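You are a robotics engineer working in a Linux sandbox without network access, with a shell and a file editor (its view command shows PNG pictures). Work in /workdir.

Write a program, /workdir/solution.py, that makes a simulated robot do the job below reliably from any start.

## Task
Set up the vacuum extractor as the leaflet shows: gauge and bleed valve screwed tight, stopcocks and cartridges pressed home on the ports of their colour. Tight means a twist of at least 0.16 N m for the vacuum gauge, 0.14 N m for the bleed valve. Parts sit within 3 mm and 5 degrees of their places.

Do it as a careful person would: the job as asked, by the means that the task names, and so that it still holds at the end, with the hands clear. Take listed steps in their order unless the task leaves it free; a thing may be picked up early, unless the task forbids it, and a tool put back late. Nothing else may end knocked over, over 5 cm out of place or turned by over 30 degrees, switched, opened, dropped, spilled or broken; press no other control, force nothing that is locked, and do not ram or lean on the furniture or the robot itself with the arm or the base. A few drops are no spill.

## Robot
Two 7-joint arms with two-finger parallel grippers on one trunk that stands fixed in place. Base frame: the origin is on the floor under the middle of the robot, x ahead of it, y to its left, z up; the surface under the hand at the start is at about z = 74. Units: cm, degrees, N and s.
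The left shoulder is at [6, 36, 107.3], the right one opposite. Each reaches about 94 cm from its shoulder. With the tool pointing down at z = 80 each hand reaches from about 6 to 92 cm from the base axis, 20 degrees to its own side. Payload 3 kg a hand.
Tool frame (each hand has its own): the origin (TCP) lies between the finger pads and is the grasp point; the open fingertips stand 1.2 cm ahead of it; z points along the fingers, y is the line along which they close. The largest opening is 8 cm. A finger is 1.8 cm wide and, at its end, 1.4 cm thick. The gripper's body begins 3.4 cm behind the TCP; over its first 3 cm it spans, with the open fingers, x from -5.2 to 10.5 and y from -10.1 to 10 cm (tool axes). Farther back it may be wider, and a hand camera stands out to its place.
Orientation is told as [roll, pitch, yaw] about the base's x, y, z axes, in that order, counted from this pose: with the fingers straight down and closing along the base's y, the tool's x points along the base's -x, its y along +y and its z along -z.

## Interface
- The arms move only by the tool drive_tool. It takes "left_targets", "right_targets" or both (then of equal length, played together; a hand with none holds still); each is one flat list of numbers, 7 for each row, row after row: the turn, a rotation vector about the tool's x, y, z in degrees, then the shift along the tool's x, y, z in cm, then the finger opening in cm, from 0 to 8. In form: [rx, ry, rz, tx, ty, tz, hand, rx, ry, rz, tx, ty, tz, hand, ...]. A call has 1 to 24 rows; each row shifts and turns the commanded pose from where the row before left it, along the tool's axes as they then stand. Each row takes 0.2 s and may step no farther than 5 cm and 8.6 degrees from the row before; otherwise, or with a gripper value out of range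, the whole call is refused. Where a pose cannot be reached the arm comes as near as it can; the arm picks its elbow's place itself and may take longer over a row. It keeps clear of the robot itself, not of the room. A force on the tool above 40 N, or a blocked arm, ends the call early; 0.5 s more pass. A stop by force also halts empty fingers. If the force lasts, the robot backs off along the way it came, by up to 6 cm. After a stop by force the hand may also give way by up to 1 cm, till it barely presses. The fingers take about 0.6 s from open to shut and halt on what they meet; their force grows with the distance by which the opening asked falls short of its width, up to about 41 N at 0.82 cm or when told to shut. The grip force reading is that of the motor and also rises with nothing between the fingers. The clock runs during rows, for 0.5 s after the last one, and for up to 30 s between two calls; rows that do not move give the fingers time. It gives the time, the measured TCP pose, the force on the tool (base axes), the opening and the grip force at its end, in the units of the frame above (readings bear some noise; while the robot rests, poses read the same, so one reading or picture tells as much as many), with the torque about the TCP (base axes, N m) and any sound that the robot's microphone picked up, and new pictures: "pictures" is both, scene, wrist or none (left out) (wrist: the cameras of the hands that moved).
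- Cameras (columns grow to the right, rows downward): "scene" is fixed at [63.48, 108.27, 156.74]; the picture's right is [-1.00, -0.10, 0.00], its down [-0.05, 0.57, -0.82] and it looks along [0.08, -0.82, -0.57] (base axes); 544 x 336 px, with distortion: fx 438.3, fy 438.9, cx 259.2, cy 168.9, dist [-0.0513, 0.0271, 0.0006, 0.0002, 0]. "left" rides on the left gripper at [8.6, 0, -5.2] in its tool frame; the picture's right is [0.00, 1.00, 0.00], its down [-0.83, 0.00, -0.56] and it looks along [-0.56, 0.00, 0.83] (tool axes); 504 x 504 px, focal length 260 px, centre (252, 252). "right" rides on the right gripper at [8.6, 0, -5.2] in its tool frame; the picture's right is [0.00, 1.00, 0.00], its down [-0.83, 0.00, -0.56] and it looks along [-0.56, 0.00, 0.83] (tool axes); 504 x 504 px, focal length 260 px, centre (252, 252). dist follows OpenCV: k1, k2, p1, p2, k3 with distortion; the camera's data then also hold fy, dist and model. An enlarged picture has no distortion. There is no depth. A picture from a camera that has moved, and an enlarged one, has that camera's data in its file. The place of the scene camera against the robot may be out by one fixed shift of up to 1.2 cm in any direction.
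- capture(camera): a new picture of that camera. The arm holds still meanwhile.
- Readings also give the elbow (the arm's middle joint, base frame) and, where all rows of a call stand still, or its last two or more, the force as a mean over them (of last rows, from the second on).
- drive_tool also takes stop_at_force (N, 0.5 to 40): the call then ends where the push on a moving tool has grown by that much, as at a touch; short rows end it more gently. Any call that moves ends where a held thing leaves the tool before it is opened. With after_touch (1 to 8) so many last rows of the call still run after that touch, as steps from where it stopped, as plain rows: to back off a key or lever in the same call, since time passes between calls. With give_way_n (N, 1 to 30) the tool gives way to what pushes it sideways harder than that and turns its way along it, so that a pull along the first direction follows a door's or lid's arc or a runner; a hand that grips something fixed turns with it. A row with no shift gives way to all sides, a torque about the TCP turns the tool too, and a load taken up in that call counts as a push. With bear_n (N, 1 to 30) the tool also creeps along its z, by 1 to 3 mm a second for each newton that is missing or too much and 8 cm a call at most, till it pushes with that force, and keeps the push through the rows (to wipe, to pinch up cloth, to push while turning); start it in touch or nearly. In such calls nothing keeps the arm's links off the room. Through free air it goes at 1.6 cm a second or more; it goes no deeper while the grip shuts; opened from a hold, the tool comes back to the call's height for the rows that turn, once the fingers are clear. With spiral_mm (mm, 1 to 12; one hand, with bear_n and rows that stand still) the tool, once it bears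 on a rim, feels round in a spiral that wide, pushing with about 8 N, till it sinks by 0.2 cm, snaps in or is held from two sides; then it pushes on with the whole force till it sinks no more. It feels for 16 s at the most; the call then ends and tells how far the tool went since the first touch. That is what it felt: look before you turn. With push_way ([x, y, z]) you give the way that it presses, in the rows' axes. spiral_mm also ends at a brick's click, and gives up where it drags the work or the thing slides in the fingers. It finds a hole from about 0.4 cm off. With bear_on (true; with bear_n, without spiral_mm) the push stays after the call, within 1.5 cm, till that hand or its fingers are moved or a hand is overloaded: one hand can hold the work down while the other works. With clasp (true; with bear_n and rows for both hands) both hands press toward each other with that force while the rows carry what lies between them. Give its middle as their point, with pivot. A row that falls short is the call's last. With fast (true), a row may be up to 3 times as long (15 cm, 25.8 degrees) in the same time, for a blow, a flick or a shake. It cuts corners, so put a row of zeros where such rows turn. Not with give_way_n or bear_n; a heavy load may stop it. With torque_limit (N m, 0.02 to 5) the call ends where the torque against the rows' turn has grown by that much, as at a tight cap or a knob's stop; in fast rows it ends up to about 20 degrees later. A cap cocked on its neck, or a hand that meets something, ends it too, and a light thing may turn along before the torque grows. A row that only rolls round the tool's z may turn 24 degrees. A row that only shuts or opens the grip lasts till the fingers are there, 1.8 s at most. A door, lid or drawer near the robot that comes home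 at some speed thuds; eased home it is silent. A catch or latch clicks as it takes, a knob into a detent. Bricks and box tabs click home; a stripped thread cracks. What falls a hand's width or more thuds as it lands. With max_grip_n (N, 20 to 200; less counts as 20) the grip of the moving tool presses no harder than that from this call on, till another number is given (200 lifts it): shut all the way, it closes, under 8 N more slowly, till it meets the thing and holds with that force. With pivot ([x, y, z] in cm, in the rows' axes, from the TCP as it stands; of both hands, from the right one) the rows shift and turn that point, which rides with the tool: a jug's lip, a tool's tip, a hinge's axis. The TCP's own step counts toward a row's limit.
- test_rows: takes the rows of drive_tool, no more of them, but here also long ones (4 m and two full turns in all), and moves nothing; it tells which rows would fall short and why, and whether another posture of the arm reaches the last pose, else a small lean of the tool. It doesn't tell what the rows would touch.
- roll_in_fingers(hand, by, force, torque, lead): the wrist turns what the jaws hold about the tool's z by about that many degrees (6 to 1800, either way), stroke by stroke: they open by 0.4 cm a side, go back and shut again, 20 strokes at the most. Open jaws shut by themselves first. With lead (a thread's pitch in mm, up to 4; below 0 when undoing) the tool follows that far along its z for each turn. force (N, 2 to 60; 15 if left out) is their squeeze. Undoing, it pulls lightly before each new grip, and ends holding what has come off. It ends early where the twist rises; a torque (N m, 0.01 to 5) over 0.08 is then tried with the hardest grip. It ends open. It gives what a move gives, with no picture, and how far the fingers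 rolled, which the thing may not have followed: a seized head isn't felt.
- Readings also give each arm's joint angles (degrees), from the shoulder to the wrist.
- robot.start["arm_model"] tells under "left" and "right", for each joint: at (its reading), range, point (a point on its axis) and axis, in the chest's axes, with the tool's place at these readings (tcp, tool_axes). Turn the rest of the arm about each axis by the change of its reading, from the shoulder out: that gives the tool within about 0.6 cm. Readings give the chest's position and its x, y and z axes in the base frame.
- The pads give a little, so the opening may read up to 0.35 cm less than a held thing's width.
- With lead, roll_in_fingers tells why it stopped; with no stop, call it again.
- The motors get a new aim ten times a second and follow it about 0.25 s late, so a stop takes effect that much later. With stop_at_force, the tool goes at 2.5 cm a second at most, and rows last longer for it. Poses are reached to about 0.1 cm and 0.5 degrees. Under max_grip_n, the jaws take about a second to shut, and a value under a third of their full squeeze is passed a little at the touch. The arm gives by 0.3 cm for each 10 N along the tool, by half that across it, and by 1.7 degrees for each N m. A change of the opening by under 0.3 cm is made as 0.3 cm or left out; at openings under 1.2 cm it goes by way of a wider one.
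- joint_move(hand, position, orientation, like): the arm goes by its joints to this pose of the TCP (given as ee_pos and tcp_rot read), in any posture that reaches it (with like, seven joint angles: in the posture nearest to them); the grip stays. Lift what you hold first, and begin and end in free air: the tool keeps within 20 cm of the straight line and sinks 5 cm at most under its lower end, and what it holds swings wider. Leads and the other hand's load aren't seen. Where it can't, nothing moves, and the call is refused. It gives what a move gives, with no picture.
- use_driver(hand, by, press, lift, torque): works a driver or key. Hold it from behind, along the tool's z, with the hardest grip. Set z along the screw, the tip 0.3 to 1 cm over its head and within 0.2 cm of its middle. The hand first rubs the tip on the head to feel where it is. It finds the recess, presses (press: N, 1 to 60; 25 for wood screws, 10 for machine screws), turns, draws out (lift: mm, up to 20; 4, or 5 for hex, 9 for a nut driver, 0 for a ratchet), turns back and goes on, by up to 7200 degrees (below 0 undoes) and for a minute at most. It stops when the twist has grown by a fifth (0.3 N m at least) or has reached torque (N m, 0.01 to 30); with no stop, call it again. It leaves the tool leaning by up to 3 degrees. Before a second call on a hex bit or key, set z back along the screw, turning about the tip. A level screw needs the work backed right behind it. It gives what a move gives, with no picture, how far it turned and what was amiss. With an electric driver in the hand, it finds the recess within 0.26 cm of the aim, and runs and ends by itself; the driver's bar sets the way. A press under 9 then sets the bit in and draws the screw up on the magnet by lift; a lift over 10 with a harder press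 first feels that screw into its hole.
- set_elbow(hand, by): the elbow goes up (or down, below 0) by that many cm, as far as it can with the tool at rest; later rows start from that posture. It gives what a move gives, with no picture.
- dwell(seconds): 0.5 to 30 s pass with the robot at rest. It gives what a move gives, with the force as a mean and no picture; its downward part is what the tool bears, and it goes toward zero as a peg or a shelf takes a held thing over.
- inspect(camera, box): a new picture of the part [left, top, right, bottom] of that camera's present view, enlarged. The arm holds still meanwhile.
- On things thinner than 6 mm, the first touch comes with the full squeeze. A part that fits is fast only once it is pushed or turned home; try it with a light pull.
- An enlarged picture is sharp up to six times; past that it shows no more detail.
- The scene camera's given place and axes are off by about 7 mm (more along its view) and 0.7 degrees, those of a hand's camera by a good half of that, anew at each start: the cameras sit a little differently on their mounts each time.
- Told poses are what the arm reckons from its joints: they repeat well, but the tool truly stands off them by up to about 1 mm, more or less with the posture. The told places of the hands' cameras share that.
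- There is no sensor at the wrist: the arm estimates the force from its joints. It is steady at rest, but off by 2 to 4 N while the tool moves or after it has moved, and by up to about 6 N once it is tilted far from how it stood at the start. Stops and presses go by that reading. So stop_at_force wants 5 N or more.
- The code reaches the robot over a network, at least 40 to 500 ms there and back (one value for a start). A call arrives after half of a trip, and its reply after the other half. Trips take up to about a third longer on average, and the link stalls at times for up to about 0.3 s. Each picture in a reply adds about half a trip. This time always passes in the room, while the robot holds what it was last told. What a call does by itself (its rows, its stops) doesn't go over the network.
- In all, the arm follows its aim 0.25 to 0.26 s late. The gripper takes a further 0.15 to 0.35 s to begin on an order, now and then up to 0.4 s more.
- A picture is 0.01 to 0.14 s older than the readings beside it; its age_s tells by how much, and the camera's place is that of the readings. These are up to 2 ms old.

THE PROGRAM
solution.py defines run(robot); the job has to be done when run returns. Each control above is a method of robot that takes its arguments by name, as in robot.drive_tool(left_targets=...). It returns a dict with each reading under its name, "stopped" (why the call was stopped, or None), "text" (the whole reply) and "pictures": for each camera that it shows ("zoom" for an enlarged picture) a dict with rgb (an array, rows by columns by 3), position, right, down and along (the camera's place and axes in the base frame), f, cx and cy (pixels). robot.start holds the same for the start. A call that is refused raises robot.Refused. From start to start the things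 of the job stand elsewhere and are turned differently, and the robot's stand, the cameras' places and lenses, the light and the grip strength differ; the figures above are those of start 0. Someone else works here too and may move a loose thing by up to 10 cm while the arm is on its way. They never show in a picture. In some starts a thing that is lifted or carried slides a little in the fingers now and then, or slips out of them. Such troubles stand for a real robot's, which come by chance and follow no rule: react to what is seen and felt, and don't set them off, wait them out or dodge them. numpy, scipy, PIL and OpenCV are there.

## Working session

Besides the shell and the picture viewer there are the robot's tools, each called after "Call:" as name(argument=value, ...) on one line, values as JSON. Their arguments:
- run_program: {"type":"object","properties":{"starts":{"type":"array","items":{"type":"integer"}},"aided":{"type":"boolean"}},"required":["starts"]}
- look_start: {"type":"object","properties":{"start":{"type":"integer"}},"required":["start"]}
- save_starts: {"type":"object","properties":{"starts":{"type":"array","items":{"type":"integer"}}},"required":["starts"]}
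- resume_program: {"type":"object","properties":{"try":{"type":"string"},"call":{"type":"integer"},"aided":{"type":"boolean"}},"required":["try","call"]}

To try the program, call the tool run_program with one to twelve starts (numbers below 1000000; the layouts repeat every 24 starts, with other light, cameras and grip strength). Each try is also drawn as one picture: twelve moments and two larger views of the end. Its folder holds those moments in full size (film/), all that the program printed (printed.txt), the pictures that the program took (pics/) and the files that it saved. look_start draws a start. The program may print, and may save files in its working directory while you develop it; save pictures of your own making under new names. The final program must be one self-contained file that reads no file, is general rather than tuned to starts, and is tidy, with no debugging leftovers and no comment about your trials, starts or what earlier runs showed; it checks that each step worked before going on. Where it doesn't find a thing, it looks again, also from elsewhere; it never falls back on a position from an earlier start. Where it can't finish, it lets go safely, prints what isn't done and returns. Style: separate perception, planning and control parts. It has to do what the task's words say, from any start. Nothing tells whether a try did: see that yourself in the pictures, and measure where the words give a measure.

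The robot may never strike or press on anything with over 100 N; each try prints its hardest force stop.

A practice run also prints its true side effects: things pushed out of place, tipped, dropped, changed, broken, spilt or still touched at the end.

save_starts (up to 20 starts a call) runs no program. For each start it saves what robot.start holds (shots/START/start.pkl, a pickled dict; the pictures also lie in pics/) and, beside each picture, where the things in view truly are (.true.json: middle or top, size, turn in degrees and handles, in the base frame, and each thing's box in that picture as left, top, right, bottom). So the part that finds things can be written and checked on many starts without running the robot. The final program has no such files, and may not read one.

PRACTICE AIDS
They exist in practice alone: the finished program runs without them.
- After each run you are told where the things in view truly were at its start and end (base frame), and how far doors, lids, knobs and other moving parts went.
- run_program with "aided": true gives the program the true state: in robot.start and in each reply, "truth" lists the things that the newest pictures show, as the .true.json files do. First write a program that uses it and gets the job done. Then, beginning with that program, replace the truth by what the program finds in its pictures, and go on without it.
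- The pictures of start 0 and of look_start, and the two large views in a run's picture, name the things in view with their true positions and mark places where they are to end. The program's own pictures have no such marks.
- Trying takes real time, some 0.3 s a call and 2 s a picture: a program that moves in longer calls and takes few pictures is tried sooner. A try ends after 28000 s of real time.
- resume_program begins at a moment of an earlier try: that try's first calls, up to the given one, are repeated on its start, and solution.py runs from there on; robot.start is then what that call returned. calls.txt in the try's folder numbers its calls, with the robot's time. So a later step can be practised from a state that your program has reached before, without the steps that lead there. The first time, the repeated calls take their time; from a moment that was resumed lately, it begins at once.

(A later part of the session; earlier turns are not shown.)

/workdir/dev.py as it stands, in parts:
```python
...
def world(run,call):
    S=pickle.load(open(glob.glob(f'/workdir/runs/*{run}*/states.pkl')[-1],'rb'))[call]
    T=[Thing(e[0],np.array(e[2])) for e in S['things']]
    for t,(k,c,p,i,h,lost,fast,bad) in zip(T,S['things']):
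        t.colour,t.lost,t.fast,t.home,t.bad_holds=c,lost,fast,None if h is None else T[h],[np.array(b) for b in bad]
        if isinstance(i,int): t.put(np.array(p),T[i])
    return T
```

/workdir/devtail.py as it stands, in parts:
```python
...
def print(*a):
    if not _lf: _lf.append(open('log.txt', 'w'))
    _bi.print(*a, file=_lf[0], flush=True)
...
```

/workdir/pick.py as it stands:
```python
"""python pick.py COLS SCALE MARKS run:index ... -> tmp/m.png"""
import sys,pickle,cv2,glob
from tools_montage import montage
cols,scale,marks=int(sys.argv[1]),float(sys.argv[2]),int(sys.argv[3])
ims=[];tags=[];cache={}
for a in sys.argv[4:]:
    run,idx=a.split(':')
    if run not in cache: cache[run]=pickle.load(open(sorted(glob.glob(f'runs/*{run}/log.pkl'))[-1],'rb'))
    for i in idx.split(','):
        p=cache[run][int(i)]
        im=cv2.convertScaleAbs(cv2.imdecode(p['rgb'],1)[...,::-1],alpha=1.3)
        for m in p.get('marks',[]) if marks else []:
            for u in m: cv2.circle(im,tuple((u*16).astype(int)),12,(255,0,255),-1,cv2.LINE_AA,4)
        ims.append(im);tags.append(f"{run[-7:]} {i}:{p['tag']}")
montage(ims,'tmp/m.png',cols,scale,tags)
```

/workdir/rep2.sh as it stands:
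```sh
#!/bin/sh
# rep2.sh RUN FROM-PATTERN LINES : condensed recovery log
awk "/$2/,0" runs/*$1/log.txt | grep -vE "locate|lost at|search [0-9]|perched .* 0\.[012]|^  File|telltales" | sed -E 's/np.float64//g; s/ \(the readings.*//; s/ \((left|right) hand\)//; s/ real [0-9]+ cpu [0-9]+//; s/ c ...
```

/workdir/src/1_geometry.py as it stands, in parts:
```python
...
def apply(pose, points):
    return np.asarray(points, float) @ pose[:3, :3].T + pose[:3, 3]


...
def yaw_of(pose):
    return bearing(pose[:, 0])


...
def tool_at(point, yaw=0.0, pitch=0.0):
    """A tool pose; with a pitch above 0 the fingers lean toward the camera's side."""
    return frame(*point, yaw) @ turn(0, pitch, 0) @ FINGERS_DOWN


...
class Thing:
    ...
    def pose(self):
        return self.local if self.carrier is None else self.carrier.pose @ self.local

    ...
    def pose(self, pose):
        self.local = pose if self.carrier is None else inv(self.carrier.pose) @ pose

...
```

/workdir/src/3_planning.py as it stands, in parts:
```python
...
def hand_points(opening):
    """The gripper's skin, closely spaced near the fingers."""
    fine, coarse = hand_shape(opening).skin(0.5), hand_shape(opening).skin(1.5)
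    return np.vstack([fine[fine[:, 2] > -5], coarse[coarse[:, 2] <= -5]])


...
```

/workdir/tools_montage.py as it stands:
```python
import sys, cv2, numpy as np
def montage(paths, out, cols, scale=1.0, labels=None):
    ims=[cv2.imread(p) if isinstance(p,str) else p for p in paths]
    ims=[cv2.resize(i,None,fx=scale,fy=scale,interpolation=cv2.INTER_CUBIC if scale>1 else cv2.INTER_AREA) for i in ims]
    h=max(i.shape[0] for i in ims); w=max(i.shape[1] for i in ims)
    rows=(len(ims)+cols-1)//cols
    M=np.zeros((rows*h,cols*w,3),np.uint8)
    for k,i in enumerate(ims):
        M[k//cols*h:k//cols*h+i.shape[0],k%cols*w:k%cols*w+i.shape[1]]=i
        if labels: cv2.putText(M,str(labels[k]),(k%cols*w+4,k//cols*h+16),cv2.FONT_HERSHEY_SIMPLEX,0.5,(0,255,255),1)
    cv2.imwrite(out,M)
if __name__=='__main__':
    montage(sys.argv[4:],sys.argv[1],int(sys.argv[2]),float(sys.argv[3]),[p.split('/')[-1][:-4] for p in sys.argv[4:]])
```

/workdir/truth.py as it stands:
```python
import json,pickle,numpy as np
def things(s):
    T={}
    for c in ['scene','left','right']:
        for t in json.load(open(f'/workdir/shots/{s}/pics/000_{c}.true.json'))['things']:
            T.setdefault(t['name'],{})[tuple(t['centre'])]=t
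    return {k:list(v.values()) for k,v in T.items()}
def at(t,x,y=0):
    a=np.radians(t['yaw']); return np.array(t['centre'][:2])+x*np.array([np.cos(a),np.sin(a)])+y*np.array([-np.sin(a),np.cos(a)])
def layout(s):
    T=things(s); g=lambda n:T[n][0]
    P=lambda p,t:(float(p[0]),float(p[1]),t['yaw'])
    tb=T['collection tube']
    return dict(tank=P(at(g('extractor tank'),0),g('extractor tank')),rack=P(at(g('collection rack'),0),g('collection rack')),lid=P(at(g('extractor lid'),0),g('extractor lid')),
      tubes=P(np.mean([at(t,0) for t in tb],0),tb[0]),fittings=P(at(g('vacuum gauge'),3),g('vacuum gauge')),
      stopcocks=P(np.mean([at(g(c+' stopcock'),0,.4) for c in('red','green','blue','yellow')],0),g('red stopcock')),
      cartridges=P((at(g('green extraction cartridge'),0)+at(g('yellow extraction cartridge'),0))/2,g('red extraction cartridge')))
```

```bash
cd /workdir && ./rep2.sh 028_start101 "== red stopcock" 90 200
```

```text
== red stopcock call 64 t 173
  [18] measure red stopcock 0.80 (75.97 -22.35 74.64 | yaw -100.40 tilt 0.08) rot [ 0.03 -0.06 -0.71] red
    grasp red stopcock o 1.01 call 71
    drive {}  call 73 t 192.5 [70.85, -0.58, 94.14] [-0.5, 0.1, 13.0] F [0.2, -0.7, -2.5] Tz 0.01 o 1.99 0.1  thud
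!! FORCED SLIP red stopcock (70.84 -0.58 90.05 | yaw -107.10 tilt 0.40)
the red stopcock slipped in the fingers
== find red stopcock call 78 t 203
  [23] settle red stopcock True (75.95 -1.12 74.43 | dir -168 tilt 84.4) [(0.56, 84, (-0.1)), (0.56, 84, (-0.09)), (0.56, 84, (-0.09))]
  FOUND red stopcock on None mid [74.3 -1.5 74.6] (75.95 -1.12 74.43 | dir -168 tilt 84.4) truth [([74.3, -1.9, 74.5], -79.0, 90)]
  rescue right lean [  0.   0.   0. -13.] hold [0.64 0.05 2.7 ] axis in tool [ 0.9  -0.42 -0.1 ] 3.25 cpu 1
    !short 1.04 cm 2.1 deg [73.4 -1.7 81.3] [  0.   0.   0. -13.] margin 4.9 time: 289.5 left_ee_pos: [51.92, 41.93, 110.07] left_tcp_rot: [0.3, 0.1, -29.8] left_ft_force: [0.6, -0.6, -1.8] left_wrist
    drive {}  call 98 t 290.6 [73.31, -1.44, 82.35] [1.0, 2.5, -13.0] F [1.2, -0.4, 0.1] Tz 0.05 o 3.19 0.0 row 2: the force on the tool passed its limit at 40 N
the right hand met something on its way
== find red stopcock call 99 t 292
  [29] settle red stopcock True (75.95 -1.19 74.64 | dir -170 tilt 90.4) [(0.55, 90, (-0.0)), (0.54, 90, (-0.0)), (0.54, 90, (-0.0))]
  FOUND red stopcock on None mid [74.2 -1.5 74.6] (75.95 -1.19 74.64 | dir -170 tilt 90.4) truth [([74.3, -1.9, 74.5], -79.0, 90)]
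  rescue right lean [  0.   0.   0. -15.] hold [0.69 0.14 2.63] axis in tool [ 0.91 -0.42  0.01] 3.25 cpu 1
    !short 1.01 cm 2.2 deg [73.4 -1.7 81.3] [  0.   0.   0. -15.] margin 4.9 time: 378.4 left_ee_pos: [51.85, 42.02, 109.91] left_tcp_rot: [-0.2, -0.1, -29.8] left_ft_force: [2.0, -1.1, -1.9] left_wri
    drive {}  call 119 t 379.6 [73.4, -1.53, 82.22] [1.3, 3.4, -14.3] F [-0.2, -1.8, 2.1] Tz -0.03 o 3.19 0.1 row 2: the force on the tool passed its limit at 42 N
the right hand met something on its way
== find red stopcock call 120 t 381
  [35] settle red stopcock True (75.95 -1.19 74.65 | dir -170 tilt 90.5) [(0.61, 91, (0.01)), (0.61, 91, (0.01)), (0.61, 90, (0.01))]
  FOUND red stopcock on None mid [74.2 -1.5 74.6] (75.95 -1.19 74.65 | dir -170 tilt 90.5) truth [([74.3, -1.9, 74.5], -79.0, 90)]
  rescue right lean [  0.   0.   0. -15.] hold [0.69 0.1  2.63] axis in tool [ 0.91 -0.42  0.01] 3.25 cpu 1
    !short 0.99 cm 2.1 deg [73.4 -1.7 81.3] [  0.   0.   0. -15.] margin 4.9 time: 463.8 left_ee_pos: [51.88, 42.03, 110.03] left_tcp_rot: [0.1, -0.3, -30.1] left_ft_force: [0.9, 1.9, -2.1] left_wrist
    drive {}  call 140 t 465.0 [73.53, -1.52, 82.28] [1.5, 2.9, -13.9] F [-2.8, -2.2, 2.5] Tz 0.2 o 3.19 0.1 row 2: the force on the tool passed its limit at 46 N
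the right hand met something on its way
== find red stopcock call 141 t 467
  [41] settle red stopcock True (75.95 -1.18 74.64 | dir -170 tilt 90.4) [(0.62, 90, (0.0)), (0.62, 91, (0.0)), (0.6, 89, (-0.01))]
  FOUND red stopcock on None mid [74.2 -1.5 74.6] (75.95 -1.18 74.64 | dir -170 tilt 90.4) truth [([74.3, -1.9, 74.5], -79.0, 90)]
  rescue right lean [  0.   0.   0. -15.] hold [0.7  0.1  2.63] axis in tool [ 0.91 -0.42  0.01] 3.25 cpu 1
    !short 1.06 cm 2.1 deg [73.4 -1.7 81.3] [  0.   0.   0. -15.] margin 4.9 time: 552.6 left_ee_pos: [51.97, 42.04, 109.93] left_tcp_rot: [-0.4, -0.2, -30.0] left_ft_force: [1.0, 0.3, -0.2] left_wris
    drive {}  call 161 t 553.8 [73.31, -1.38, 82.28] [1.1, 2.9, -14.1] F [1.5, -4.4, 2.9] Tz 0.23 o 3.19 0.0 row 2: the force on the tool passed its limit at 40 N
the right hand met something on its way
== find red stopcock call 162 t 556
  [47] settle red stopcock True (75.95 -1.19 74.64 | dir -170 tilt 90.7) [(0.59, 91, (-0.01)), (0.58, 90, (-0.01)), (0.56, 85, (-0.08))]
  FOUND red stopcock on None mid [74.2 -1.5 74.6] (75.95 -1.19 74.64 | dir -170 tilt 90.7) truth [([74.3, -1.9, 74.5], -79.0, 90)]
  rescue right lean [  0.   0.   0. -15.] hold [0.71 0.09 2.63] axis in tool [ 0.91 -0.42  0.01] 3.25 cpu 1
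    !short 1.03 cm 2.2 deg [73.4 -1.7 81.3] [  0.   0.   0. -15.] margin 4.9 time: 641.0 left_ee_pos: [51.86, 42.02, 110.0] left_tcp_rot: [0.0, -0.2, -30.2] left_ft_force: [-0.1, -0.2, -0.1] left_wris
    drive {}  call 182 t 642.3 [73.66, -1.71, 82.31] [1.6, 3.8, -14.5] F [3.8, -0.6, -0.4] Tz 0.01 o 3.19 0.1 row 2: the force on the tool passed its limit at 44 N
the right hand met something on its way
== find red stopcock call 183 t 644
  [53] settle red stopcock True (75.95 -1.18 74.64 | dir -170 tilt 90.5) [(0.61, 91, (-0.01)), (0.61, 90, (-0.01)), (0.61, 90, (-0.01))]
  FOUND red stopcock on None mid [74.2 -1.5 74.6] (75.95 -1.18 74.64 | dir -170 tilt 90.5) truth [([74.3, -1.9, 74.5], -79.0, 90)]
  rescue right lean [  0.   0.   0. -15.] hold [0.71 0.09 2.63] axis in tool [ 0.91 -0.42  0.01] 3.25 cpu 1
    !short 1.05 cm 2.1 deg [73.4 -1.7 81.3] [  0.   0.   0. -15.] margin 4.9 time: 729.2 left_ee_pos: [51.99, 41.99, 110.0] left_tcp_rot: [0.0, -0.1, -30.1] left_ft_force: [2.3, 1.1, -0.8] left_wrist_
    drive {}  call 203 t 730.4 [73.3, -1.47, 82.3] [0.9, 2.9, -14.4] F [0.5, -1.5, 1.9] Tz 0.13 o 3.19 0.0 row 2: the force on the tool passed its limit at 40 N
the right hand met something on its way
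== find red stopcock call 204 t 732
  [59] settle red stopcock True (75.95 -1.17 74.63 | dir -169 tilt 90.7) [(0.59, 91, (-0.02)), (0.55, 84, (-0.09)), (0.55, 84, (-0.09))]
  FOUND red stopcock on None mid [74.2 -1.5 74.6] (75.95 -1.17 74.63 | dir -169 tilt 90.7) truth [([74.3, -1.9, 74.5], -79.0, 90)]
  rescue right lean [  0.   0.   0. -14.] hold [0.72 0.09 2.63] axis in tool [ 0.91 -0.42  0.01] 3.25 cpu 1
    !short 1.00 cm 2.3 deg [73.4 -1.7 81.3] [  0.   0.   0. -14.] margin 4.9 time: 817.2 left_ee_pos: [52.03, 42.01, 109.93] left_tcp_rot: [0.2, -0.4, -30.2] left_ft_force: [1.0, 0.3, -1.0] left_wrist
    drive {}  call 224 t 818.4 [73.68, -1.7, 82.24] [1.6, 4.4, -13.8] F [3.0, -1.5, -0.2] Tz -0.02 o 3.19 0.1 row 2: the force on the tool passed its limit at 54 N
the right hand met something on its way
== find red stopcock call 225 t 820
  [65] settle red stopcock True (75.95 -1.19 74.65 | dir -170 tilt 90.7) [(0.63, 91, (-0.0)), (0.63, 91, (-0.0)), (0.63, 91, (-0.0))]
  FOUND red stopcock on None mid [74.2 -1.5 74.6] (75.95 -1.19 74.65 | dir -170 tilt 90.7) truth [([74.3, -1.9, 74.5], -79.0, 90)]
  rescue right lean [  0.   0.   0. -15.] hold [0.69 0.12 2.63] axis in tool [ 0.91 -0.42  0.01] 3.25 cpu 1
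    !short 1.03 cm 2.5 deg [73.4 -1.7 81.3] [  0.   0.   0. -15.] margin 4.9 time: 905.7 left_ee_pos: [51.95, 41.98, 110.0] left_tcp_rot: [0.0, -0.1, -30.1] left_ft_force: [1.4, -0.3, -0.8] left_wrist
    drive {}  call 245 t 906.9 [73.29, -1.36, 82.22] [1.3, 3.3, -14.2] F [-0.8, -2.7, 4.0] Tz 0.17 o 3.19 0.1 row 2: the force on the tool passed its limit at 41 N
the right hand met something on its way
== find red stopcock call 246 t 909
  [71] settle red stopcock True (75.95 -1.19 74.67 | dir -170 tilt 90.6) [(0.6, 91, (0.02)), (0.6, 91, (0.02)), (0.6, 90, (0.02))]
  FOUND red stopcock on None mid [74.2 -1.5 74.7] (75.95 -1.19 74.67 | dir -170 tilt 90.6) truth [([74.3, -1.9, 74.5], -79.0, 90)]
  rescue right lean [  0.   0.   0. -15.] hold [0.67 0.11 2.63] axis in tool [ 0.91 -0.42  0.01] 3.25 cpu 1
    !short 1.04 cm 2.2 deg [73.4 -1.7 81.3] [  0.   0.   0. -15.] margin 4.9 time: 995.0 left_ee_pos: [51.91, 41.94, 110.01] left_tcp_rot: [0.0, -0.1, -30.0] left_ft_force: [0.6, 1.0, 0.2] left_wrist_
    drive {}  call 267 t 996.2 [73.26, -1.44, 82.08] [1.6, 4.4, -14.0] F [-2.5, 0.8, -3.6] Tz 0.0 o 3.19 0.0 row 2: the force on the tool passed its limit at 51 N
the right hand met something on its way
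RESULT FAIL red stopcock Traceback (most recent call last):
    try: J.install(part, base, spot); print('RESULT ok', part, 'slip' if slip else ''); return True
         ~~~~~~~~~^^^^^^^^^^^^^^^^^^
    mark(self, str(part)); _inst(self, part, *a); DONE.append(part)
                           ~~~~~^^^^^^^^^^^^^^^^
    raise Trouble(f"the {part} could not be fitted")
<run_path>.Trouble: the red stopcock could not be fitted

== yellow stopcock call 269 t 1004
  [74] measure yellow stopcock 0.80 (77.45 -13.48 74.64 | yaw -100.41 tilt 0.08) rot [ 0.02 -0.07 -0.72] yellow
    grasp yellow stopcock o 1.01 call 276
    drive {}  call 278 t 1022.9 [69.1, 2.11, 94.25] [-0.1, 0.1, 11.6] F [-0.8, -0.6, -2.9] Tz -0.07 o 1.99 0.1  thud
!! FORCED SLIP yellow stopcock (69.19 2.16 90.08 | yaw -108.21 tilt 0.22)
the yellow stopcock slipped in the fingers
== find yellow stopcock call 283 t 1034
  [79] settle yellow stopcock True (71.48 -0.62 74.45 | dir 96 tilt 84.9) [(0.59, 85, (-0.09)), (0.58, 85, (-0.09)), (0.57, 85, (-0.08))]
  FOUND yellow stopcock on None mid [71.3  1.1 74.6] (71.48 -0.62 74.45 | dir 96 tilt 84.9) truth [([70.9, 1.1, 74.5], -173.0, 90)]
the yellow stopcock lies where no hand can take it
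== find yellow stopcock call 302 t 1110
  [88] settle yellow stopcock True (71.50 -0.55 74.40 | dir 96 tilt 86.5) [(0.6, 87, (-0.16)), (0.59, 87, (-0.16)), (0.59, 87, (-0.16))]
  FOUND yellow stopcock on None mid [71.3  1.2 74.5] (71.50 -0.55 74.40 | dir 96 tilt 86.5) truth [([70.9, 1.1, 74.5], -173.0, 90)]
```

```bash
cd /workdir && cat tmp/t_r.py; OMP_NUM_THREADS=1 python -c "
from dev import *
for p in (-54,-45,-36,-27,-15,0,15,27,36,45,54,63):
    t=tool_at((0,0,0),0,p); h=apply(t,hand_points(3.0)); i=h[:,2].argmin()
    print(p, 'z axis',t[:3,2].round(2),'cam',apply(t,(8.6,0,-5.2)).round(1),'lowest',h[i].round(2), hand_points(3.0)[i].round(1))
"; ./rep2.sh 028_start100 "== yellow stopcock" 40 200
```

```text
from dev import *
T=world('028_start100',534); part=[t for t in T if t.lost][0]; things=[t for t in T if t is not part]
part.pose=logs('028_start100')[122]['poses'][0]
O=fallen_options(part,'right',things,(0,180)); slots=free_slots(part)
print(len(O),[s.pose[:3,3].round(1) for s in slots])
for k,(c,tool,o) in enumerate(O):
    g=inv(tool)@part.pose
    if g[2,2]<-0.35: print(k,round(c,2),g[:3,2].round(2),g[:3,3].round(2),o,plan_stand('stopcock',g,slots,'right',things)[0])
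g=inv(tool_at(apply(part.pose,(0,0,2.6))+(0,0,0.9),bearing(-part.pose[:,2]),-27))@part.pose
for s in slots:
  for spin in range(0,360,20):
    t=s.pose@turn(0,0,spin)@inv(g); print(spin,'dir %.0f'%bearing(t[:,2]),'m %.1f'%min(reach_margin(t,'right'),reach_margin(raised(t,8),'right')),'c %.2f'%clearance(apply(t,hand_points(2.1)),things,1),'w %.1f'%clearance(wrist_points(t,'right'),things,7),end=' | ')
  print()
-54 z axis [ 0.81  0.   -0.59] cam [-9.3  0.  -3.9] lowest [-9.98 -1.5  -6.59] [11.2 -1.5 -4.2]
-45 z axis [ 0.71  0.   -0.71] cam [-9.8  0.  -2.4] lowest [-10.89  -1.5   -4.95] [11.2 -1.5 -4.2]
-36 z axis [ 0.59  0.   -0.81] cam [-10.    0.   -0.8] lowest [-11.53  -1.5   -3.19] [11.2 -1.5 -4.2]
-27 z axis [ 0.45  0.   -0.89] cam [-10.    0.    0.7] lowest [-0.27 -2.92 -1.45] [ 0.9 -2.9  1.2]
-15 z axis [ 0.26  0.   -0.97] cam [-9.7  0.   2.8] lowest [-0.57 -2.92 -1.36] [ 0.9 -2.9  1.2]
0 z axis [ 0.  0. -1.] cam [-8.6  0.   5.2] lowest [ 0.9  -2.92 -1.17] [-0.9 -2.9  1.2]
15 z axis [-0.26  0.   -0.97] cam [-7.   0.   7.2] lowest [ 0.57 -2.92 -1.36] [-0.9 -2.9  1.2]
27 z axis [-0.45  0.   -0.89] cam [-5.3  0.   8.5] lowest [ 0.27 -2.92 -1.45] [-0.9 -2.9  1.2]
36 z axis [-0.59  0.   -0.81] cam [-3.9  0.   9.3] lowest [ 0.04 -2.92 -1.48] [-0.9 -2.9  1.2]
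45 z axis [-0.71  0.   -0.71] cam [-2.4  0.   9.8] lowest [-0.19 -2.92 -1.46] [-0.9 -2.9  1.2]
54 z axis [-0.81  0.   -0.59] cam [-0.8  0.  10. ] lowest [ 6.7  -1.7  -1.56] [-5.2 -1.7 -4.5]
63 z axis [-0.89  0.   -0.45] cam [ 0.7  0.  10. ] lowest [ 6.37 -1.7  -2.59] [-5.2 -1.7 -4.5]
== yellow stopcock call 465 t 1707
  [107] measure yellow stopcock 0.75 (71.05 -18.81 74.68 | yaw -90.90 tilt 0.15) rot [ 0.05 -0.11 -0.5 ] yellow
    grasp yellow stopcock o 0.99 call 472
    drive {}  call 474 t 1722.1 [69.81, -10.83, 94.26] [-0.2, 0.2, 35.0] F [0.0, 0.3, -2.6] Tz 0.06 o 1.98 0.0  thud
!! FORCED SLIP yellow stopcock (69.76 -10.91 90.13 | yaw -84.90 tilt 0.36)
the yellow stopcock slipped in the fingers
== find yellow stopcock call 479 t 1731
  [112] settle yellow stopcock True (63.66 -10.04 74.68 | dir 20 tilt 90.1) [(0.53, 90, (0.05)), (0.52, 86, (-0.01)), (0.52, 87, (0.01))]
  FOUND yellow stopcock on None mid [65.3 -9.4 74.7] (63.66 -10.04 74.68 | dir 20 tilt 90.1) truth [([65.1, -9.0, 74.5], 110.0, 90)]
  rescue right lean [  9. -25.   0.  20.] hold [ 1.   -0.11  1.66] axis in tool [-0.89  0.    0.46] 2.75 cpu 0
  [114] measure yellow stopcock 0.61 (63.50 -10.01 74.67 | yaw 109.89 tilt 90.12) rot [-0.    0.02 -0.14] yellow
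    grasp yellow stopcock o 1.89 call 503
  [115] measure_held yellow stopcock 0.61 (63.39 -9.86 78.80 | yaw -70.77 tilt 92.83) rot [-79.43   0.95  44.89] 
  lay right [ 60.  -42.   75.6] [-23. -14.  -0. -60.] (58.90 -40.68 74.89 | dir -62 tilt 92.9) cpu 2
    drive {'stop_at_force': 6}  call 508 t 1844.7 [60.08, -42.0, 75.51] [-0.2, -27.2, -59.7] F [1.4, 1.2, 2.5] Tz 0.06 o 1.89 40.8 row 7: touch 
== find yellow stopcock call 510 t 1848
  [117] settle yellow stopcock True (59.04 -40.82 74.67 | dir -60 tilt 89.4) [(0.54, 89, (0.06)), (0.53, 90, (0.07)), (0.53, 90, (0.07))]
  FOUND yellow stopcock on None mid [ 59.9 -42.3  74.7] (59.04 -40.82 74.67 | dir -60 tilt 89.4) truth [([60.2, -42.1, 74.5], 30.0, 90)]
  rescue right lean [  0.   0.   0. 120.] hold [ 0.7  -0.19  2.61] axis in tool [ 1.    0.   -0.01] 2.75 cpu 1
  [119] measure yellow stopcock 0.61 (59.02 -40.89 74.67 | yaw 31.42 tilt 89.62) rot [0.2  0.01 0.12] yellow
    grasp yellow stopcock o 1.89 call 527
  [120] measure_held yellow stopcock 0.78 (58.97 -40.83 78.66 | yaw 30.08 tilt 90.02) rot [-148.25   -0.45    0.78] 
  lay right [ 60.  -42.   75.4] [ 0.  0.  0. 60.] (61.00 -39.45 74.64 | dir -120 tilt 89.9) cpu 3
    drive {'stop_at_force': 6}  call 532 t 1947.1 [60.0, -42.04, 75.36] [-0.2, -0.1, 59.6] F [0.9, 1.4, 0.3] Tz -0.04 o 1.87 41.5 row 7: touch 
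== find yellow stopcock call 534 t 1950
  [122] settle yellow stopcock True (61.16 -39.46 74.53 | dir -121 tilt 89.0) [(0.48, 89, (-0.07)), (0.47, 90, (-0.04)), (0.47, 90, (-0.04))]
  FOUND yellow stopcock on None mid [ 60.3 -41.   74.6] (61.16 -39.46 74.53 | dir -121 tilt 89.0) truth [([60.6, -41.1, 74.5], -31.0, 90)]
  rescue right lean [ 0.  0.  0. 59.] hold [ 0.81 -0.18  2.61] axis in tool [ 1.   -0.   -0.02] 2.75 cpu 0
  [124] measure yellow stopcock 0.57 (61.13 -39.44 74.55 | yaw -26.95 tilt 89.06) rot [ 0.03 -0.02 -0.06] yellow
    grasp yellow stopcock o 1.83 call 551
  [125] measure_held yellow stopcock 0.83 (61.04 -39.52 78.90 | yaw 147.95 tilt 90.12) rot [-1.7011e+02  2.0000e-02  1.5000e+00] 
  lay right [ 60.  -42.   75.3] [ 0.  0.  0. 60.] (60.92 -39.65 74.95 | dir -120 tilt 90.0) cpu 2
    drive {'stop_at_force': 6}  call 556 t 2043.0 [59.98, -41.97, 75.25] [0.0, -0.1, 59.9] F [-1.5, 0.5, 2.1] Tz 0.03 o 1.83 41.0 row 8: touch 
== find yellow stopcock call 558 t 2046
  [127] settle yellow stopcock True (60.86 -39.30 74.61 | dir -118 tilt 89.0) [(0.48, 89, (0.01)), (0.48, 89, (0.01)), (0.45, 89, (0.01))]
  FOUND yellow stopcock on None mid [ 60.  -40.8  74.6] (60.86 -39.30 74.61 | dir -118 tilt 89.0) truth [([60.3, -41.0, 74.5], -28.0, 90)]
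  rescue right lean [ 0.  0.  0. 62.] hold [ 0.73 -0.19  2.61] axis in tool [ 1.   -0.   -0.02] 2.75 cpu 0
  [129] measure yellow stopcock 0.62 (60.77 -39.33 74.63 | yaw -24.81 tilt 89.11) rot [ 0.1  -0.03  0.18] yellow
    grasp yellow stopcock o 1.89 call 575
  [130] measure_held yellow stopcock 0.82 (60.73 -39.30 78.67 | yaw 151.77 tilt 90.12) rot [164.77   0.36  -1.71] 
```

```bash
cd /workdir && grep -n "RESULT\|FORCED" runs/028_start106/log.txt runs/028_start108/log.txt | cut -c1-150; ./rep2.sh 028_start106 "== red cartridge" 60 200
```

```text
runs/028_start106/log.txt:25:RESULT ok lid 
runs/028_start106/log.txt:31:!! FORCED SLIP red stopcock (72.54 -19.73 87.16 | yaw -70.08 tilt 0.06)
runs/028_start106/log.txt:48:RESULT ok red stopcock slip
runs/028_start106/log.txt:53:!! FORCED SLIP yellow stopcock (69.46 -11.40 78.65 | yaw -70.05 tilt 0.12)
runs/028_start106/log.txt:70:RESULT ok yellow stopcock slip
runs/028_start106/log.txt:76:!! FORCED SLIP red cartridge (70.93 1.59 90.08 | yaw -55.61 tilt 0.13)
runs/028_start106/log.txt:299:RESULT FAIL red cartridge Traceback (most recent call last):
runs/028_start106/log.txt:301:    try: J.install(part, base, spot); print('RESULT ok', part, 'slip' if slip else ''); return True
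runs/028_start106/log.txt:316:!! FORCED SLIP yellow cartridge (86.89 -31.45 87.14 | yaw -68.12 tilt 0.33)
runs/028_start106/log.txt:349:RESULT ok yellow cartridge slip
runs/028_start108/log.txt:21:!! FORCED SLIP rack (64.63 26.99 87.17 | yaw -95.18 tilt 0.17)
runs/028_start108/log.txt:36:RESULT ok rack slip
runs/028_start108/log.txt:42:!! FORCED SLIP tube (78.74 24.66 87.22 | yaw -80.55 tilt 2.27)
runs/028_start108/log.txt:65:RESULT FAIL tube lution.py", line 2047, in _in
runs/028_start108/log.txt:86:!! FORCED SLIP tube (76.04 16.76 87.30 | yaw -41.74 tilt 5.26)
runs/028_start108/log.txt:167:RESULT ok tube slip
runs/028_start108/log.txt:172:!! FORCED SLIP tube (86.27 31.15 78.53 | yaw -103.34 tilt 0.13)
runs/028_start108/log.txt:188:RESULT ok tube slip
== red cartridge call 149 t 355
  [40] measure red cartridge 0.91 (83.66 -23.13 74.54 | yaw -68.33 tilt 0.23) rot [-0.15 -0.1   0.  ] red
    grasp red cartridge o 1.46 call 156
!! FORCED SLIP red cartridge (70.93 1.59 90.08 | yaw -55.61 tilt 0.13)
    drive {}  call 159 t 380.3 [70.9, 1.71, 95.85] [0.2, 10.0, 154.7] F [-1.1, -1.2, 1.1] Tz 0.13 o 0.0 19.2  thud
the red cartridge slipped in the fingers
== find red cartridge call 163 t 389
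  [45] settle red cartridge True (81.34 -3.88 74.82 | dir -22 tilt 87.5) [(0.69, 88, (0.09)), (0.69, 88, (0.09)), (0.69, 88, (0.09))]
  FOUND red cartridge on None mid [84.8 -5.3 75. ] (81.34 -3.88 74.82 | dir -22 tilt 87.5) truth [([84.9, -5.4, 74.9], 70.0, 87)]
  rescue right lean [  1. -27.   0.   3.] hold [-0.62  0.15  3.68] axis in tool [-0.83 -0.42  0.37] 3.5 cpu 1
  [47] measure red cartridge 0.76 (81.26 -3.94 74.78 | yaw 63.57 tilt 87.87) rot [0.32 0.03 0.57] red
    drive {'stop_at_force': 7}  call 187 t 464.4 [85.03, -5.07, 78.69] [1.2, -27.6, 2.8] F [-0.7, -1.9, -0.7] Tz 0.3 o 3.5 0.2 row 2: the arm was blocked (forearm on something outside) 
the fingers met the red cartridge too early
== find red cartridge call 188 t 466
  [49] settle red cartridge True (81.33 -3.89 74.79 | dir -22 tilt 87.4) [(0.7, 87, (0.07)), (0.7, 87, (0.07)), (0.7, 88, (0.04))]
  FOUND red cartridge on None mid [84.8 -5.3 75. ] (81.33 -3.89 74.79 | dir -22 tilt 87.4) truth [([84.9, -5.4, 74.9], 70.0, 87)]
  rescue right lean [  1. -27.   0. 183.] hold [-0.62  0.22  3.68] axis in tool [0.83 0.42 0.37] 3.5 cpu 1
  [51] measure red cartridge 0.78 (81.38 -3.87 74.78 | yaw 63.23 tilt 87.32) rot [-0.09 -0.01  0.12] red
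    drive {}  call 201 t 499.6 [84.77, -5.3, 78.4] [0.1, 26.9, -176.8] F [0.2, -1.8, 1.5] Tz 0.17 o 3.5 0.1 row 1: the arm was blocked (forearm on something outside) 
the right hand met something on its way
== find red cartridge call 202 t 501
  [53] settle red cartridge True (81.32 -3.89 74.81 | dir -22 tilt 87.4) [(0.68, 87, (0.09)), (0.68, 87, (0.09)), (0.67, 87, (0.09))]
  FOUND red cartridge on None mid [84.7 -5.3 75. ] (81.32 -3.89 74.81 | dir -22 tilt 87.4) truth [([84.9, -5.4, 74.9], 70.0, 87)]
  rescue right lean [ 13. -24.   0.  28.] hold [-0.42  0.34  5.68] axis in tool [-0.59 -0.77  0.25] 5.0 cpu 1
  [55] measure red cartridge 0.72 (81.24 -4.00 74.77 | yaw 64.43 tilt 87.66) rot [0.3  0.03 0.75] red
    drive {'stop_at_force': 7}  call 218 t 545.9 [87.14, -5.75, 77.63] [0.2, -27.9, 28.4] F [-1.4, -3.0, -1.9] Tz 0.43 o 5.0 0.1 row 3: the arm was blocked (forearm on something outside) 
the fingers met the red cartridge too early
== find red cartridge call 219 t 548
  [57] settle red cartridge True (81.34 -3.85 74.77 | dir -22 tilt 87.4) [(0.68, 87, (0.05)), (0.68, 87, (0.06)), (0.67, 87, (0.06))]
  FOUND red cartridge on None mid [84.8 -5.3 74.9] (81.34 -3.85 74.77 | dir -22 tilt 87.4) truth [([84.9, -5.4, 74.9], 70.0, 87)]
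  rescue right lean [ 13. -24.   0. 208.] hold [-0.45  0.35  5.68] axis in tool [0.59 0.77 0.25] 5.0 cpu 1
  [59] measure red cartridge 0.81 (81.40 -3.88 74.77 | yaw 62.90 tilt 87.25) rot [-0.12 -0.01 -0.04] red
    drive {'stop_at_force': 7}  call 233 t 584.7 [87.21, -5.76, 78.2] [-0.1, 28.6, -152.5] F [-1.0, 0.0, 1.1] Tz 0.26 o 5.0 0.1 row 3: the arm was blocked (forearm on something outside) 
the fingers met the red cartridge too early
== find red cartridge call 234 t 586
  [61] settle red cartridge True (81.33 -3.88 74.81 | dir -22 tilt 87.3) [(0.69, 87, (0.09)), (0.69, 87, (0.09)), (0.69, 87, (0.09))]
  FOUND red cartridge on None mid [84.7 -5.3 75. ] (81.33 -3.88 74.81 | dir -22 tilt 87.3) truth [([84.9, -5.4, 74.9], 70.0, 87)]
  rescue right lean [  1. -27.   0. 183.] hold [-0.59  0.05  5.4 ] axis in tool [0.83 0.42 0.37] 3.75 cpu 1
  [63] measure red cartridge 0.81 (81.40 -3.86 74.80 | yaw 63.06 tilt 87.32) rot [-0.02 -0.   -0.03] red
    drive {}  call 248 t 626.2 [86.66, -5.89, 79.3] [-0.6, 28.1, -177.8] F [-1.6, -3.4, -2.9] Tz 0.39 o 3.81 0.0 row 1: the arm was blocked (forearm on something outside) 
the right hand met something on its way
== find red cartridge call 249 t 628
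  [65] settle red cartridge True (81.33 -3.89 74.81 | dir -22 tilt 87.4) [(0.69, 87, (0.09)), (0.68, 87, (0.09)), (0.68, 87, (0.09))]
  FOUND red cartridge on None mid [84.8 -5.3 75. ] (81.33 -3.89 74.81 | dir -22 tilt 87.4) truth [([84.9, -5.4, 74.9], 70.0, 87)]
  rescue right lean [  1. -27.   0.   3.] hold [-0.6  -0.01  5.4 ] axis in tool [-0.83 -0.42  0.37] 3.75 cpu 1
  [67] measure red cartridge 0.73 (81.22 -3.96 74.76 | yaw 63.32 tilt 87.78) rot [0.4  0.05 0.52] red
    drive {}  call 264 t 672.3 [86.69, -5.79, 79.37] [0.4, -27.6, 3.1] F [1.1, -2.2, -0.9] Tz 0.28 o 3.81 0.2 row 1: the arm was blocked (forearm on something outside) 
the right hand met something on its way
== find red cartridge call 265 t 674
  [69] settle red cartridge True (81.32 -3.87 74.76 | dir -22 tilt 87.4) [(0.69, 87, (0.04)), (0.69, 88, (0.04)), (0.68, 87, (0.04))]
  FOUND red cartridge on None mid [84.7 -5.3 74.9] (81.32 -3.87 74.76 | dir -22 tilt 87.4) truth [([84.9, -5.4, 74.9], 70.0, 87)]
  rescue right lean [  1. -15.   0. 183.] hold [-0.71  0.12  1.69] axis in tool [0.89 0.42 0.19] 3.25 cpu 1
  [71] measure red cartridge 0.80 (81.39 -3.84 74.76 | yaw 63.22 tilt 87.30) rot [-0.11 -0.01  0.19] red
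    grasp red cartridge o 1.43 call 280
  [72] measure_held red cartridge 0.11 (81.33 -3.84 78.66 | yaw 63.22 tilt 87.30) rot [-0. -0.  0.] 
  lay right [ 60.  -33.   75.8] [-10.   6.   0.  60.] (61.58 -32.16 75.10 | dir -145 tilt 90.2) cpu 3
== find red cartridge call 288 t 739
  [74] settle red cartridge True (60.70 -31.43 74.71 | dir -119 tilt 86.8) [(0.72, 87, (0.01)), (0.72, 87, (0.01)), (0.39, 87, (0.03))]
  FOUND red cartridge on None mid [ 58.9 -34.7  74.9] (60.70 -31.43 74.71 | dir -119 tilt 86.8) truth [([58.9, -34.8, 74.9], -27.0, 87)]
  rescue right lean [ 0.  0.  0. 61.] hold [0.14 0.24 5.92] axis in tool [ 1.    0.   -0.06] 2.5 cpu 0
```

```bash
cd /workdir && sed -n 42,64p runs/028_start108/log.txt | cut -c1-200; sed -n 86,167p runs/028_start108/log.txt | grep -vE "locate|lost at" | sed -E 's/np.float64//g; s/ real [0-9]+ cpu [0-9]+//' | cut -c1-170 | head -60; python -c "
from dev import *
T=world('028_start106',163)
for t in T:
    if t.carrier is None: print(t, t.pose[:3,3].round(1), round(yaw_of(t.pose)))
"; grep -A25 "call 187" runs/028_start106/calls.txt | head -3 | cut -c1-300;  sed -n 186,188p runs/028_start106/calls.txt | cut -c1-400
```

```text
!! FORCED SLIP tube (78.74 24.66 87.22 | yaw -80.55 tilt 2.27)
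the tube slipped in the fingers
== find tube call 98 t 239 real 343 cpu 58
  lost at (78.71 24.52 87.18 | yaw -80.74 tilt 2.37)
  [22] telltales tube [[82.5, 32.5, 75.0], [81.0, 27.8, 75.0], [73.8, -10.5, 75.0]]
  [23] settle tube False (84.75 39.79 75.15 | dir -105 tilt 87.2) [(0.15, 87, np.float64(0.37)), (0.13, 41, np.float64(-1.04)), (0.13, 11, np.float64(-0.84))]
  [25] settle tube False (82.18 29.86 75.44 | dir -154 tilt 36.0) [(0.24, 36, np.float64(0.97)), (0.23, 36, np.float64(0.47)), (0.21, 23, np.float64(1.68))]
  [27] settle tube False (66.68 -8.88 75.64 | dir 39 tilt 48.0) [(0.35, 48, np.float64(-0.29)), (0.34, 40, np.float64(-0.47)), (0.34, 44, np.float64(-0.28))]
  [29] telltales tube [[82.5, 33.5, 75.0], [71.8, -10.0, 75.0], [63.7, -12.6, 77.8]]
  [30] settle tube False (66.86 -5.72 74.62 | dir 34 tilt 42.6) [(0.37, 43, np.float64(-0.5)), (0.28, 40, np.float64(-0.5)), (0.27, 37, np.float64(-0.38))]
  [32] settle tube False (55.34 -12.00 77.55 | dir -6 tilt 90.0) [(0.32, 90, np.float64(-0.75)), (0.25, 47, np.float64(-0.18)), (0.24, 51, np.float64(-0.3))]
  [34] telltales tube [[82.8, 32.5, 75.0], [82.5, 36.0, 75.0], [81.5, 27.2, 75.0]]
  [35] settle tube False (81.93 29.73 76.30 | dir -77 tilt 0.2) [(0.35, 0, np.float64(2.3)), (0.22, 29, np.float64(0.29)), (0.21, 27, np.float64(-0.7))]
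  [37] telltales tube [[82.0, 36.0, 75.0]]
  [38] telltales tube [[81.8, 33.5, 75.0], [81.0, 27.8, 75.0], [63.7, -15.0, 77.8]]
  [39] settle tube False (63.12 -15.28 90.99 | dir 62 tilt 177.1) [(0.4, 177, np.float64(2.52)), (0.36, 178, np.float64(1.7)), (0.34, 175, np.float64(2.41))]
  [41] telltales tube [[81.8, 35.5, 75.0], [81.2, 32.0, 75.0], [81.0, 27.5, 75.0]]
  [42] telltales tube [[64.0, -12.8, 77.8], [63.6, -16.0, 77.8], [74.5, -20.0, 75.0]]
  [43] settle tube False (75.61 -27.71 82.36 | dir 95 tilt 111.2) [(0.21, 111, 3.0), (0.21, 111, 3.0), (0.21, 114, 3.0)]
  [45] telltales tube [[74.8, -16.0, 75.0], [63.4, -13.7, 77.8], [62.9, -17.0, 77.8]]
  [46] settle tube False (67.20 -23.67 77.50 | dir 20 tilt 45.9) [(0.19, 46, np.float64(0.27)), (0.16, 45, np.float64(0.92)), (0.14, 86, np.float64(-0.95))]
  [48] settle tube False (65.45 -21.37 88.66 | dir 172 tilt 154.5) [(0.31, 155, np.float64(1.79)), (0.26, 25, np.float64(1.2)), (0.18, 38, np.float64(-0.35))]
  NOT FOUND tube on None mid [78.8 24.7 92. ] (78.71 24.52 87.18 | dir 54 tilt 2.4) truth [([82.0, 29.9, 78.8], -88.0, 0)]
!! FORCED SLIP tube (76.04 16.76 87.30 | yaw -41.74 tilt 5.26)
the tube slipped in the fingers
== find tube call 182 t 545
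  [52] telltales tube [[82.5, 33.0, 75.0], [65.8, 25.5, 75.0], [74.8, -14.5, 75.0]]
  [53] settle tube False (82.68 30.14 75.73 | dir -152 tilt 24.9) [(0.25, 25, (1.39)), (0.25, 37, (-0.9)), (0.23, 14, (-1.03))]
  [55] settle tube True (72.88 28.23 74.80 | dir -156 tilt 89.9) [(0.62, 90, (-0.01)), (0.6, 90, (-0.01)), (0.58, 92, (-0.03))]
  FOUND tube on None mid [68.5 26.2 74.8] (72.88 28.23 74.80 | dir -156 tilt 89.9) truth [([82.0, 29.9, 78.8], -88.0, 0), ([68.5, 26.4, 74.8], -66.0, 90), ([86.8, 33.4, 7
  rescue left lean [ 0.  0.  0. 24.] hold [0.45 0.24 8.4 ] axis in tool [ 1. -0. -0.] 2.5 cpu 1
  [57] measure tube 0.65 (72.89 28.20 74.80 | yaw -65.98 tilt 90.07) change [ 0.03 -0.    0.  ] rot [ 0.14 -0.   -0.05] 
    grasp tube o 1.44 call 203
  [58] measure_held tube 0.67 (72.90 28.06 78.78 | yaw -66.45 tilt 90.18) change [ 0.   -0.13  0.02] rot [-1.03 -0.11  0.28] 
  lay left [60.  30.  75.4] [  0.   0.   0. -60.] (64.10 22.69 74.88 | dir 120 tilt 90.2) cpu 2
    drive {'stop_at_force': 6}  call 208 t 619.5 [60.03, 30.0, 75.26] [0.1, -0.3, -59.8] F [0.8, 0.2, 0.7] Tz 0.09 o 1.41 32.6 row 7 (left hand): touch 
== find tube call 210 t 623
  [59] telltales tube [[82.5, 33.2, 75.0], [60.2, 30.0, 75.0], [74.8, -14.2, 75.0]]
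  [60] settle tube False (78.95 33.55 82.85 | dir -21 tilt 151.4) [(0.29, 151, (-0.05)), (0.29, 150, (0.46)), (0.29, 152, (0.56))]
  [62] settle tube True (64.22 22.60 74.71 | dir 120 tilt 89.6) [(0.57, 89, (-0.13)), (0.57, 90, (-0.08)), (0.56, 90, (-0.06))]
  FOUND tube on None mid [61.8 26.8 74.7] (64.22 22.60 74.71 | dir 120 tilt 89.6) truth [([82.0, 29.9, 78.8], -88.0, 0), ([61.8, 26.9, 74.8], -150.0, 90)]
  rescue left lean [-23. -14.  -0. -60.] hold [ 0.41 -0.72  9.4 ] axis in tool [ 0.89  0.   -0.46] 2.5 cpu 1
  [64] measure tube 0.68 (64.23 22.63 74.71 | yaw 30.04 tilt 89.77) change [0.02 0.02 0.  ] rot [-0.13 -0.    0.1 ] 
    grasp tube o 1.44 call 229
  [65] measure_held tube 0.76 (64.87 21.56 76.64 | yaw 23.75 tilt 77.97) change [-0.1   0.03  2.41] rot [-0.12 11.8  -0.42] 
  [66] measure_held tube 0.69 (88.52 39.68 79.51 | yaw -74.76 tilt 1.24) change [-0.04  0.29 -0.07] rot [-2.    0.17 -0.05] 
  [67] measure_seat tube holder 0.44 (86.76 33.35 74.02 | yaw -103.48 tilt 0.01) change [-0.02 -0.02 -0.  ] rot [-0. -0.  0.] 
    drive {'stop_at_force': 6}  call 236 t 695.6 [88.0, 39.47, 86.96] [-2.1, 50.7, -133.9] F [-2.4, 0.2, -2.1] Tz -0.07 o 1.44 33.4 row 6 (left hand): touch 
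    inserted tube holder (0.07 0.02 3.84 | yaw -0.19 tilt 0.27) lean 51 yaw -133 o 1.44
the tube stopped 1.5 cm short of its seat
  [68] measure_held tube 0.61 (88.42 39.79 79.49 | yaw -73.81 tilt 0.90) change [-0.03  0.18 -0.07] rot [-1.1  -0.38 -0.38] 
  [69] measure_seat tube holder 0.39 (86.75 33.35 74.03 | yaw -103.48 tilt 0.01) change [ 0.01 -0.    0.01] rot [-0.   -0.   -0.01] 
    drive {'stop_at_force': 6}  call 243 t 705.2 [87.97, 39.59, 86.95] [-4.1, 50.9, -135.0] F [-0.8, -2.1, -1.5] Tz 0.06 o 1.44 33.2 row 6 (left hand): touch 
    drive {'stop_at_force': 6}  call 245 t 723.7 [88.04, 39.61, 86.68] [-3.8, 51.0, -134.3] F [-0.7, -2.2, -1.2] Tz 0.02 o 1.41 33.3 row 3 (left hand): touch 
    inserted tube holder (-0.21 0.10 3.88 | yaw 0.11 tilt 0.15) lean 51 yaw -133 o 1.41
the tube stopped 1.3 cm short of its seat
  [70] measure_held tube 0.68 (87.45 38.98 80.75 | yaw -72.68 tilt 8.15) change [ 0.19 -0.04 -1.82] rot [ 0.06 -8.31  0.06] 
  [71] measure_seat tube holder 0.36 (86.72 33.36 74.03 | yaw -103.48 tilt 0.01) change [-0.   -0.03 -0.  ] rot [ 0.   -0.    0.01] 
    drive {'stop_at_force': 6}  call 252 t 733.2 [87.88, 39.43, 86.8] [-5.1, 59.1, -136.0] F [-1.2, -2.4, -0.7] Tz 0.13 o 1.41 32.8 row 3 (left hand): touch 
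    drive {'stop_at_force': 6}  call 254 t 751.7 [87.69, 39.08, 86.49] [-4.7, 59.5, -134.3] F [-0.8, -2.2, -2.2] Tz 0.2 o 1.41 32.7 row 2 (left hand): touch 
    inserted tube holder (0.15 -0.29 3.86 | yaw 1.23 tilt 0.19) lean 60 yaw -132 o 1.41
the tube stopped 2.4 cm short of its seat
  [72] measure_held tube 0.50 (87.01 38.66 80.08 | yaw -72.58 tilt 9.66) change [-0.35 -0.16 -1.77] rot [ 0.11 -9.3   0.46] 
  [73] measure_seat tube holder 0.16 (86.73 33.32 74.02 | yaw -103.48 tilt 0.01) change [ 0.03  0.02 -0.01] rot [-0. -0.  0.] 
    drive {'stop_at_force': 6}  call 261 t 761.0 [88.11, 39.58, 86.61] [-5.3, 68.9, -136.5] F [-0.3, -3.3, -1.5] Tz 0.23 o 1.41 32.9 row 3 (left hand): touch 
    drive {'stop_at_force': 6}  call 263 t 779.4 [87.86, 39.36, 86.47] [-4.7, 69.2, -135.6] F [0.9, -2.8, -0.2] Tz 0.25 o 1.41 32.5 row 2 (left hand): touch 
    inserted tube holder (0.11 -0.35 3.83 | yaw 0.60 tilt 0.06) lean 69 yaw -132 o 1.41
the tube stopped 2.9 cm short of its seat
  lay left [60.  30.  75.6] [-17. -10.  -0. -60.] (64.73 22.32 74.94 | dir 122 tilt 88.8) cpu 2
    drive {'stop_at_force': 6}  call 268 t 794.4 [60.02, 30.04, 75.65] [0.1, -20.2, -60.1] F [-0.1, -0.1, 1.9] Tz 0.11 o 1.41 32.8 row 7 (left hand): touch 
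== find tube call 270 t 798
  [74] telltales tube [[82.5, 33.2, 75.0], [60.2, 29.2, 75.0], [84.0, 30.6, 77.8]]
  [75] settle tube False (78.61 33.97 83.76 | dir -6 tilt 152.1) [(0.26, 152, (0.82)), (0.25, 152, (-0.81)), (0.25, 150, (-0.32))]
  [77] settle tube True (63.85 21.85 74.64 | dir 118 tilt 89.1) [(0.58, 89, (-0.16)), (0.58, 89, (-0.16)), (0.57, 89, (-0.15))]
  FOUND tube on None mid [61.6 26.1 74.7] (63.85 21.85 74.64 | dir 118 tilt 89.1) truth [([82.0, 29.9, 78.8], -88.0, 0), ([61.6, 26.1, 74.8], -152.0, 90)]
  rescue left lean [-24. -13.  -0. -62.] hold [ 0.4 -0.7  9.4] axis in tool [ 0.88 -0.   -0.47] 2.5 cpu 1
  [79] measure tube 0.66 (63.80 21.83 74.65 | yaw 27.48 tilt 89.26) change [-0.05  0.    0.  ] rot [-0.2  -0.   -0.32] 
    grasp tube o 1.44 call 289
  [80] measure_held tube 0.72 (63.71 21.74 78.72 | yaw 27.65 tilt 89.77) change [-0.09 -0.13 -0.02] rot [ 0.95 -0.5  -0.41] 
  [81] measure_held tube 0.67 (89.26 41.21 80.11 | yaw -63.04 tilt 11.80) change [1.39 0.09 1.23] rot [1.000e-02 1.196e+01 2.000e-01] 
  [82] measure_seat tube holder 0.23 (86.68 33.28 74.03 | yaw -103.47 tilt 0.01) change [ 0.05 -0.04  0.01] rot [ 0.   -0.    0.01] 
    drive {'stop_at_force': 6}  call 296 t 867.8 [87.98, 39.38, 87.01] [0.9, 50.7, -123.6] F [-2.1, -1.2, -3.0] Tz 0.04 o 1.44 33.3 row 3 (left hand): touch 
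    inserted tube holder (0.04 0.11 4.31 | yaw 0.15 tilt 0.27) lean 51 yaw -124 o 1.44
stopcock holder [ 71.8 -17.6  74. ] -69
cartridge holder [ 84.5 -25.2  74. ] -68
red cartridge [70.9  1.6 90.1] -55
tank [66.8  7.9 74. ] -69
rack [58.5 34.5 74. ] -92
tube holder [82.7 36.  74. ] -112
fitting holder [68.7 32.5 74. ] -111
186 463.0 s drive_tool
187 464.4 s drive_tool
188 466.2 s drive_tool
```

```bash
cd /workdir && python pick.py 4 0.65 1 028_start108:64,65,66,67,68,70,80,81; sed -n 150,167p runs/028_start108/log.txt | cut -c1-200
```

```text
  [83] measure_held tube 0.64 (86.73 38.35 79.19 | yaw -73.18 tilt 12.55) change [-1.49 -0.01 -1.42] rot [ 1.000e-02 -1.265e+01 -1.200e-01] 
  [84] measure_seat tube holder 0.55 (86.70 33.29 74.04 | yaw -103.47 tilt 0.01) change [-0.01  0.02  0.01] rot [ 0.  0. -0.] 
    inserted tube holder (-0.12 0.06 -0.09 | yaw 0.12 tilt 0.25) lean 64 yaw -134 o 1.41
== find tube call 305 t 884 real 1375 cpu 258
  lost at (88.30 39.99 74.45 | yaw -73.35 tilt 0.26)
  [85] locate tube holder 0.71 (86.77 33.22 74.01 | yaw -103.37 tilt 0.01) change [ 0.06  0.08 -0.03] rot [-0.   -0.01  0.1 ] 
  [86] perched tube 0.73 (88.23 39.93 74.58 | yaw -103.37 tilt 0.12) off [-0.1   0.14  0.07]
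  FOUND tube on tube holder mid [88.2 39.9 79.4] (88.23 39.93 74.58 | dir 6 tilt 0.1) truth [([82.0, 29.9, 78.8], -88.0, 0), ([88.3, 40.1, 79.3], 118.0, 0)]
  [88] locate tube holder 0.69 (86.73 33.27 74.00 | yaw -103.59 tilt 0.03) change [-0.05 -0.05 -0.01] rot [-0.01  0.02 -0.22] 
  [89] measure tube 0.82 (88.25 39.97 74.57 | yaw -103.60 tilt 0.10) change [0.   0.04 0.  ] rot [ 0.04  0.07 -0.01] 
    grasp tube o 1.5 call 322
  [90] locate tank 0.83 (65.88 2.05 74.04 | yaw -100.02 tilt 0.01) change [-0.01 -0.03  0.04] rot [-0.01  0.01 -0.01] 
  [91] measure_held tube 0.81 (65.52 -0.89 83.13 | yaw -59.24 tilt 0.73) change [-0.05 -0.11  0.  ] rot [ 0.74  0.15 -0.22] 
  [92] measure_seat rack 0.87 (65.91 2.06 75.04 | yaw -100.10 tilt 0.02) change [-0.    0.02 -0.  ] rot [-0.02  0.   -0.05] 
    drive {'stop_at_force': 6}  call 329 t 929.9 [65.55, -0.7, 84.99] [1.0, 19.9, -100.7] F [-1.1, -0.1, 0.2] Tz 0.0 o 1.5 33.2 row 13 (left hand): touch 
    inserted rack (0.07 0.13 -0.01 | yaw -0.02 tilt 0.33) lean 20 yaw -101 o 1.5
  [93] measure_seated tube 0.53 (65.57 -0.75 75.40 | yaw -60.10 tilt 0.07) change [ 0.12  0.11 -0.04] rot [-0.06  0.01  0.  ] 
RESULT ok tube slip
```

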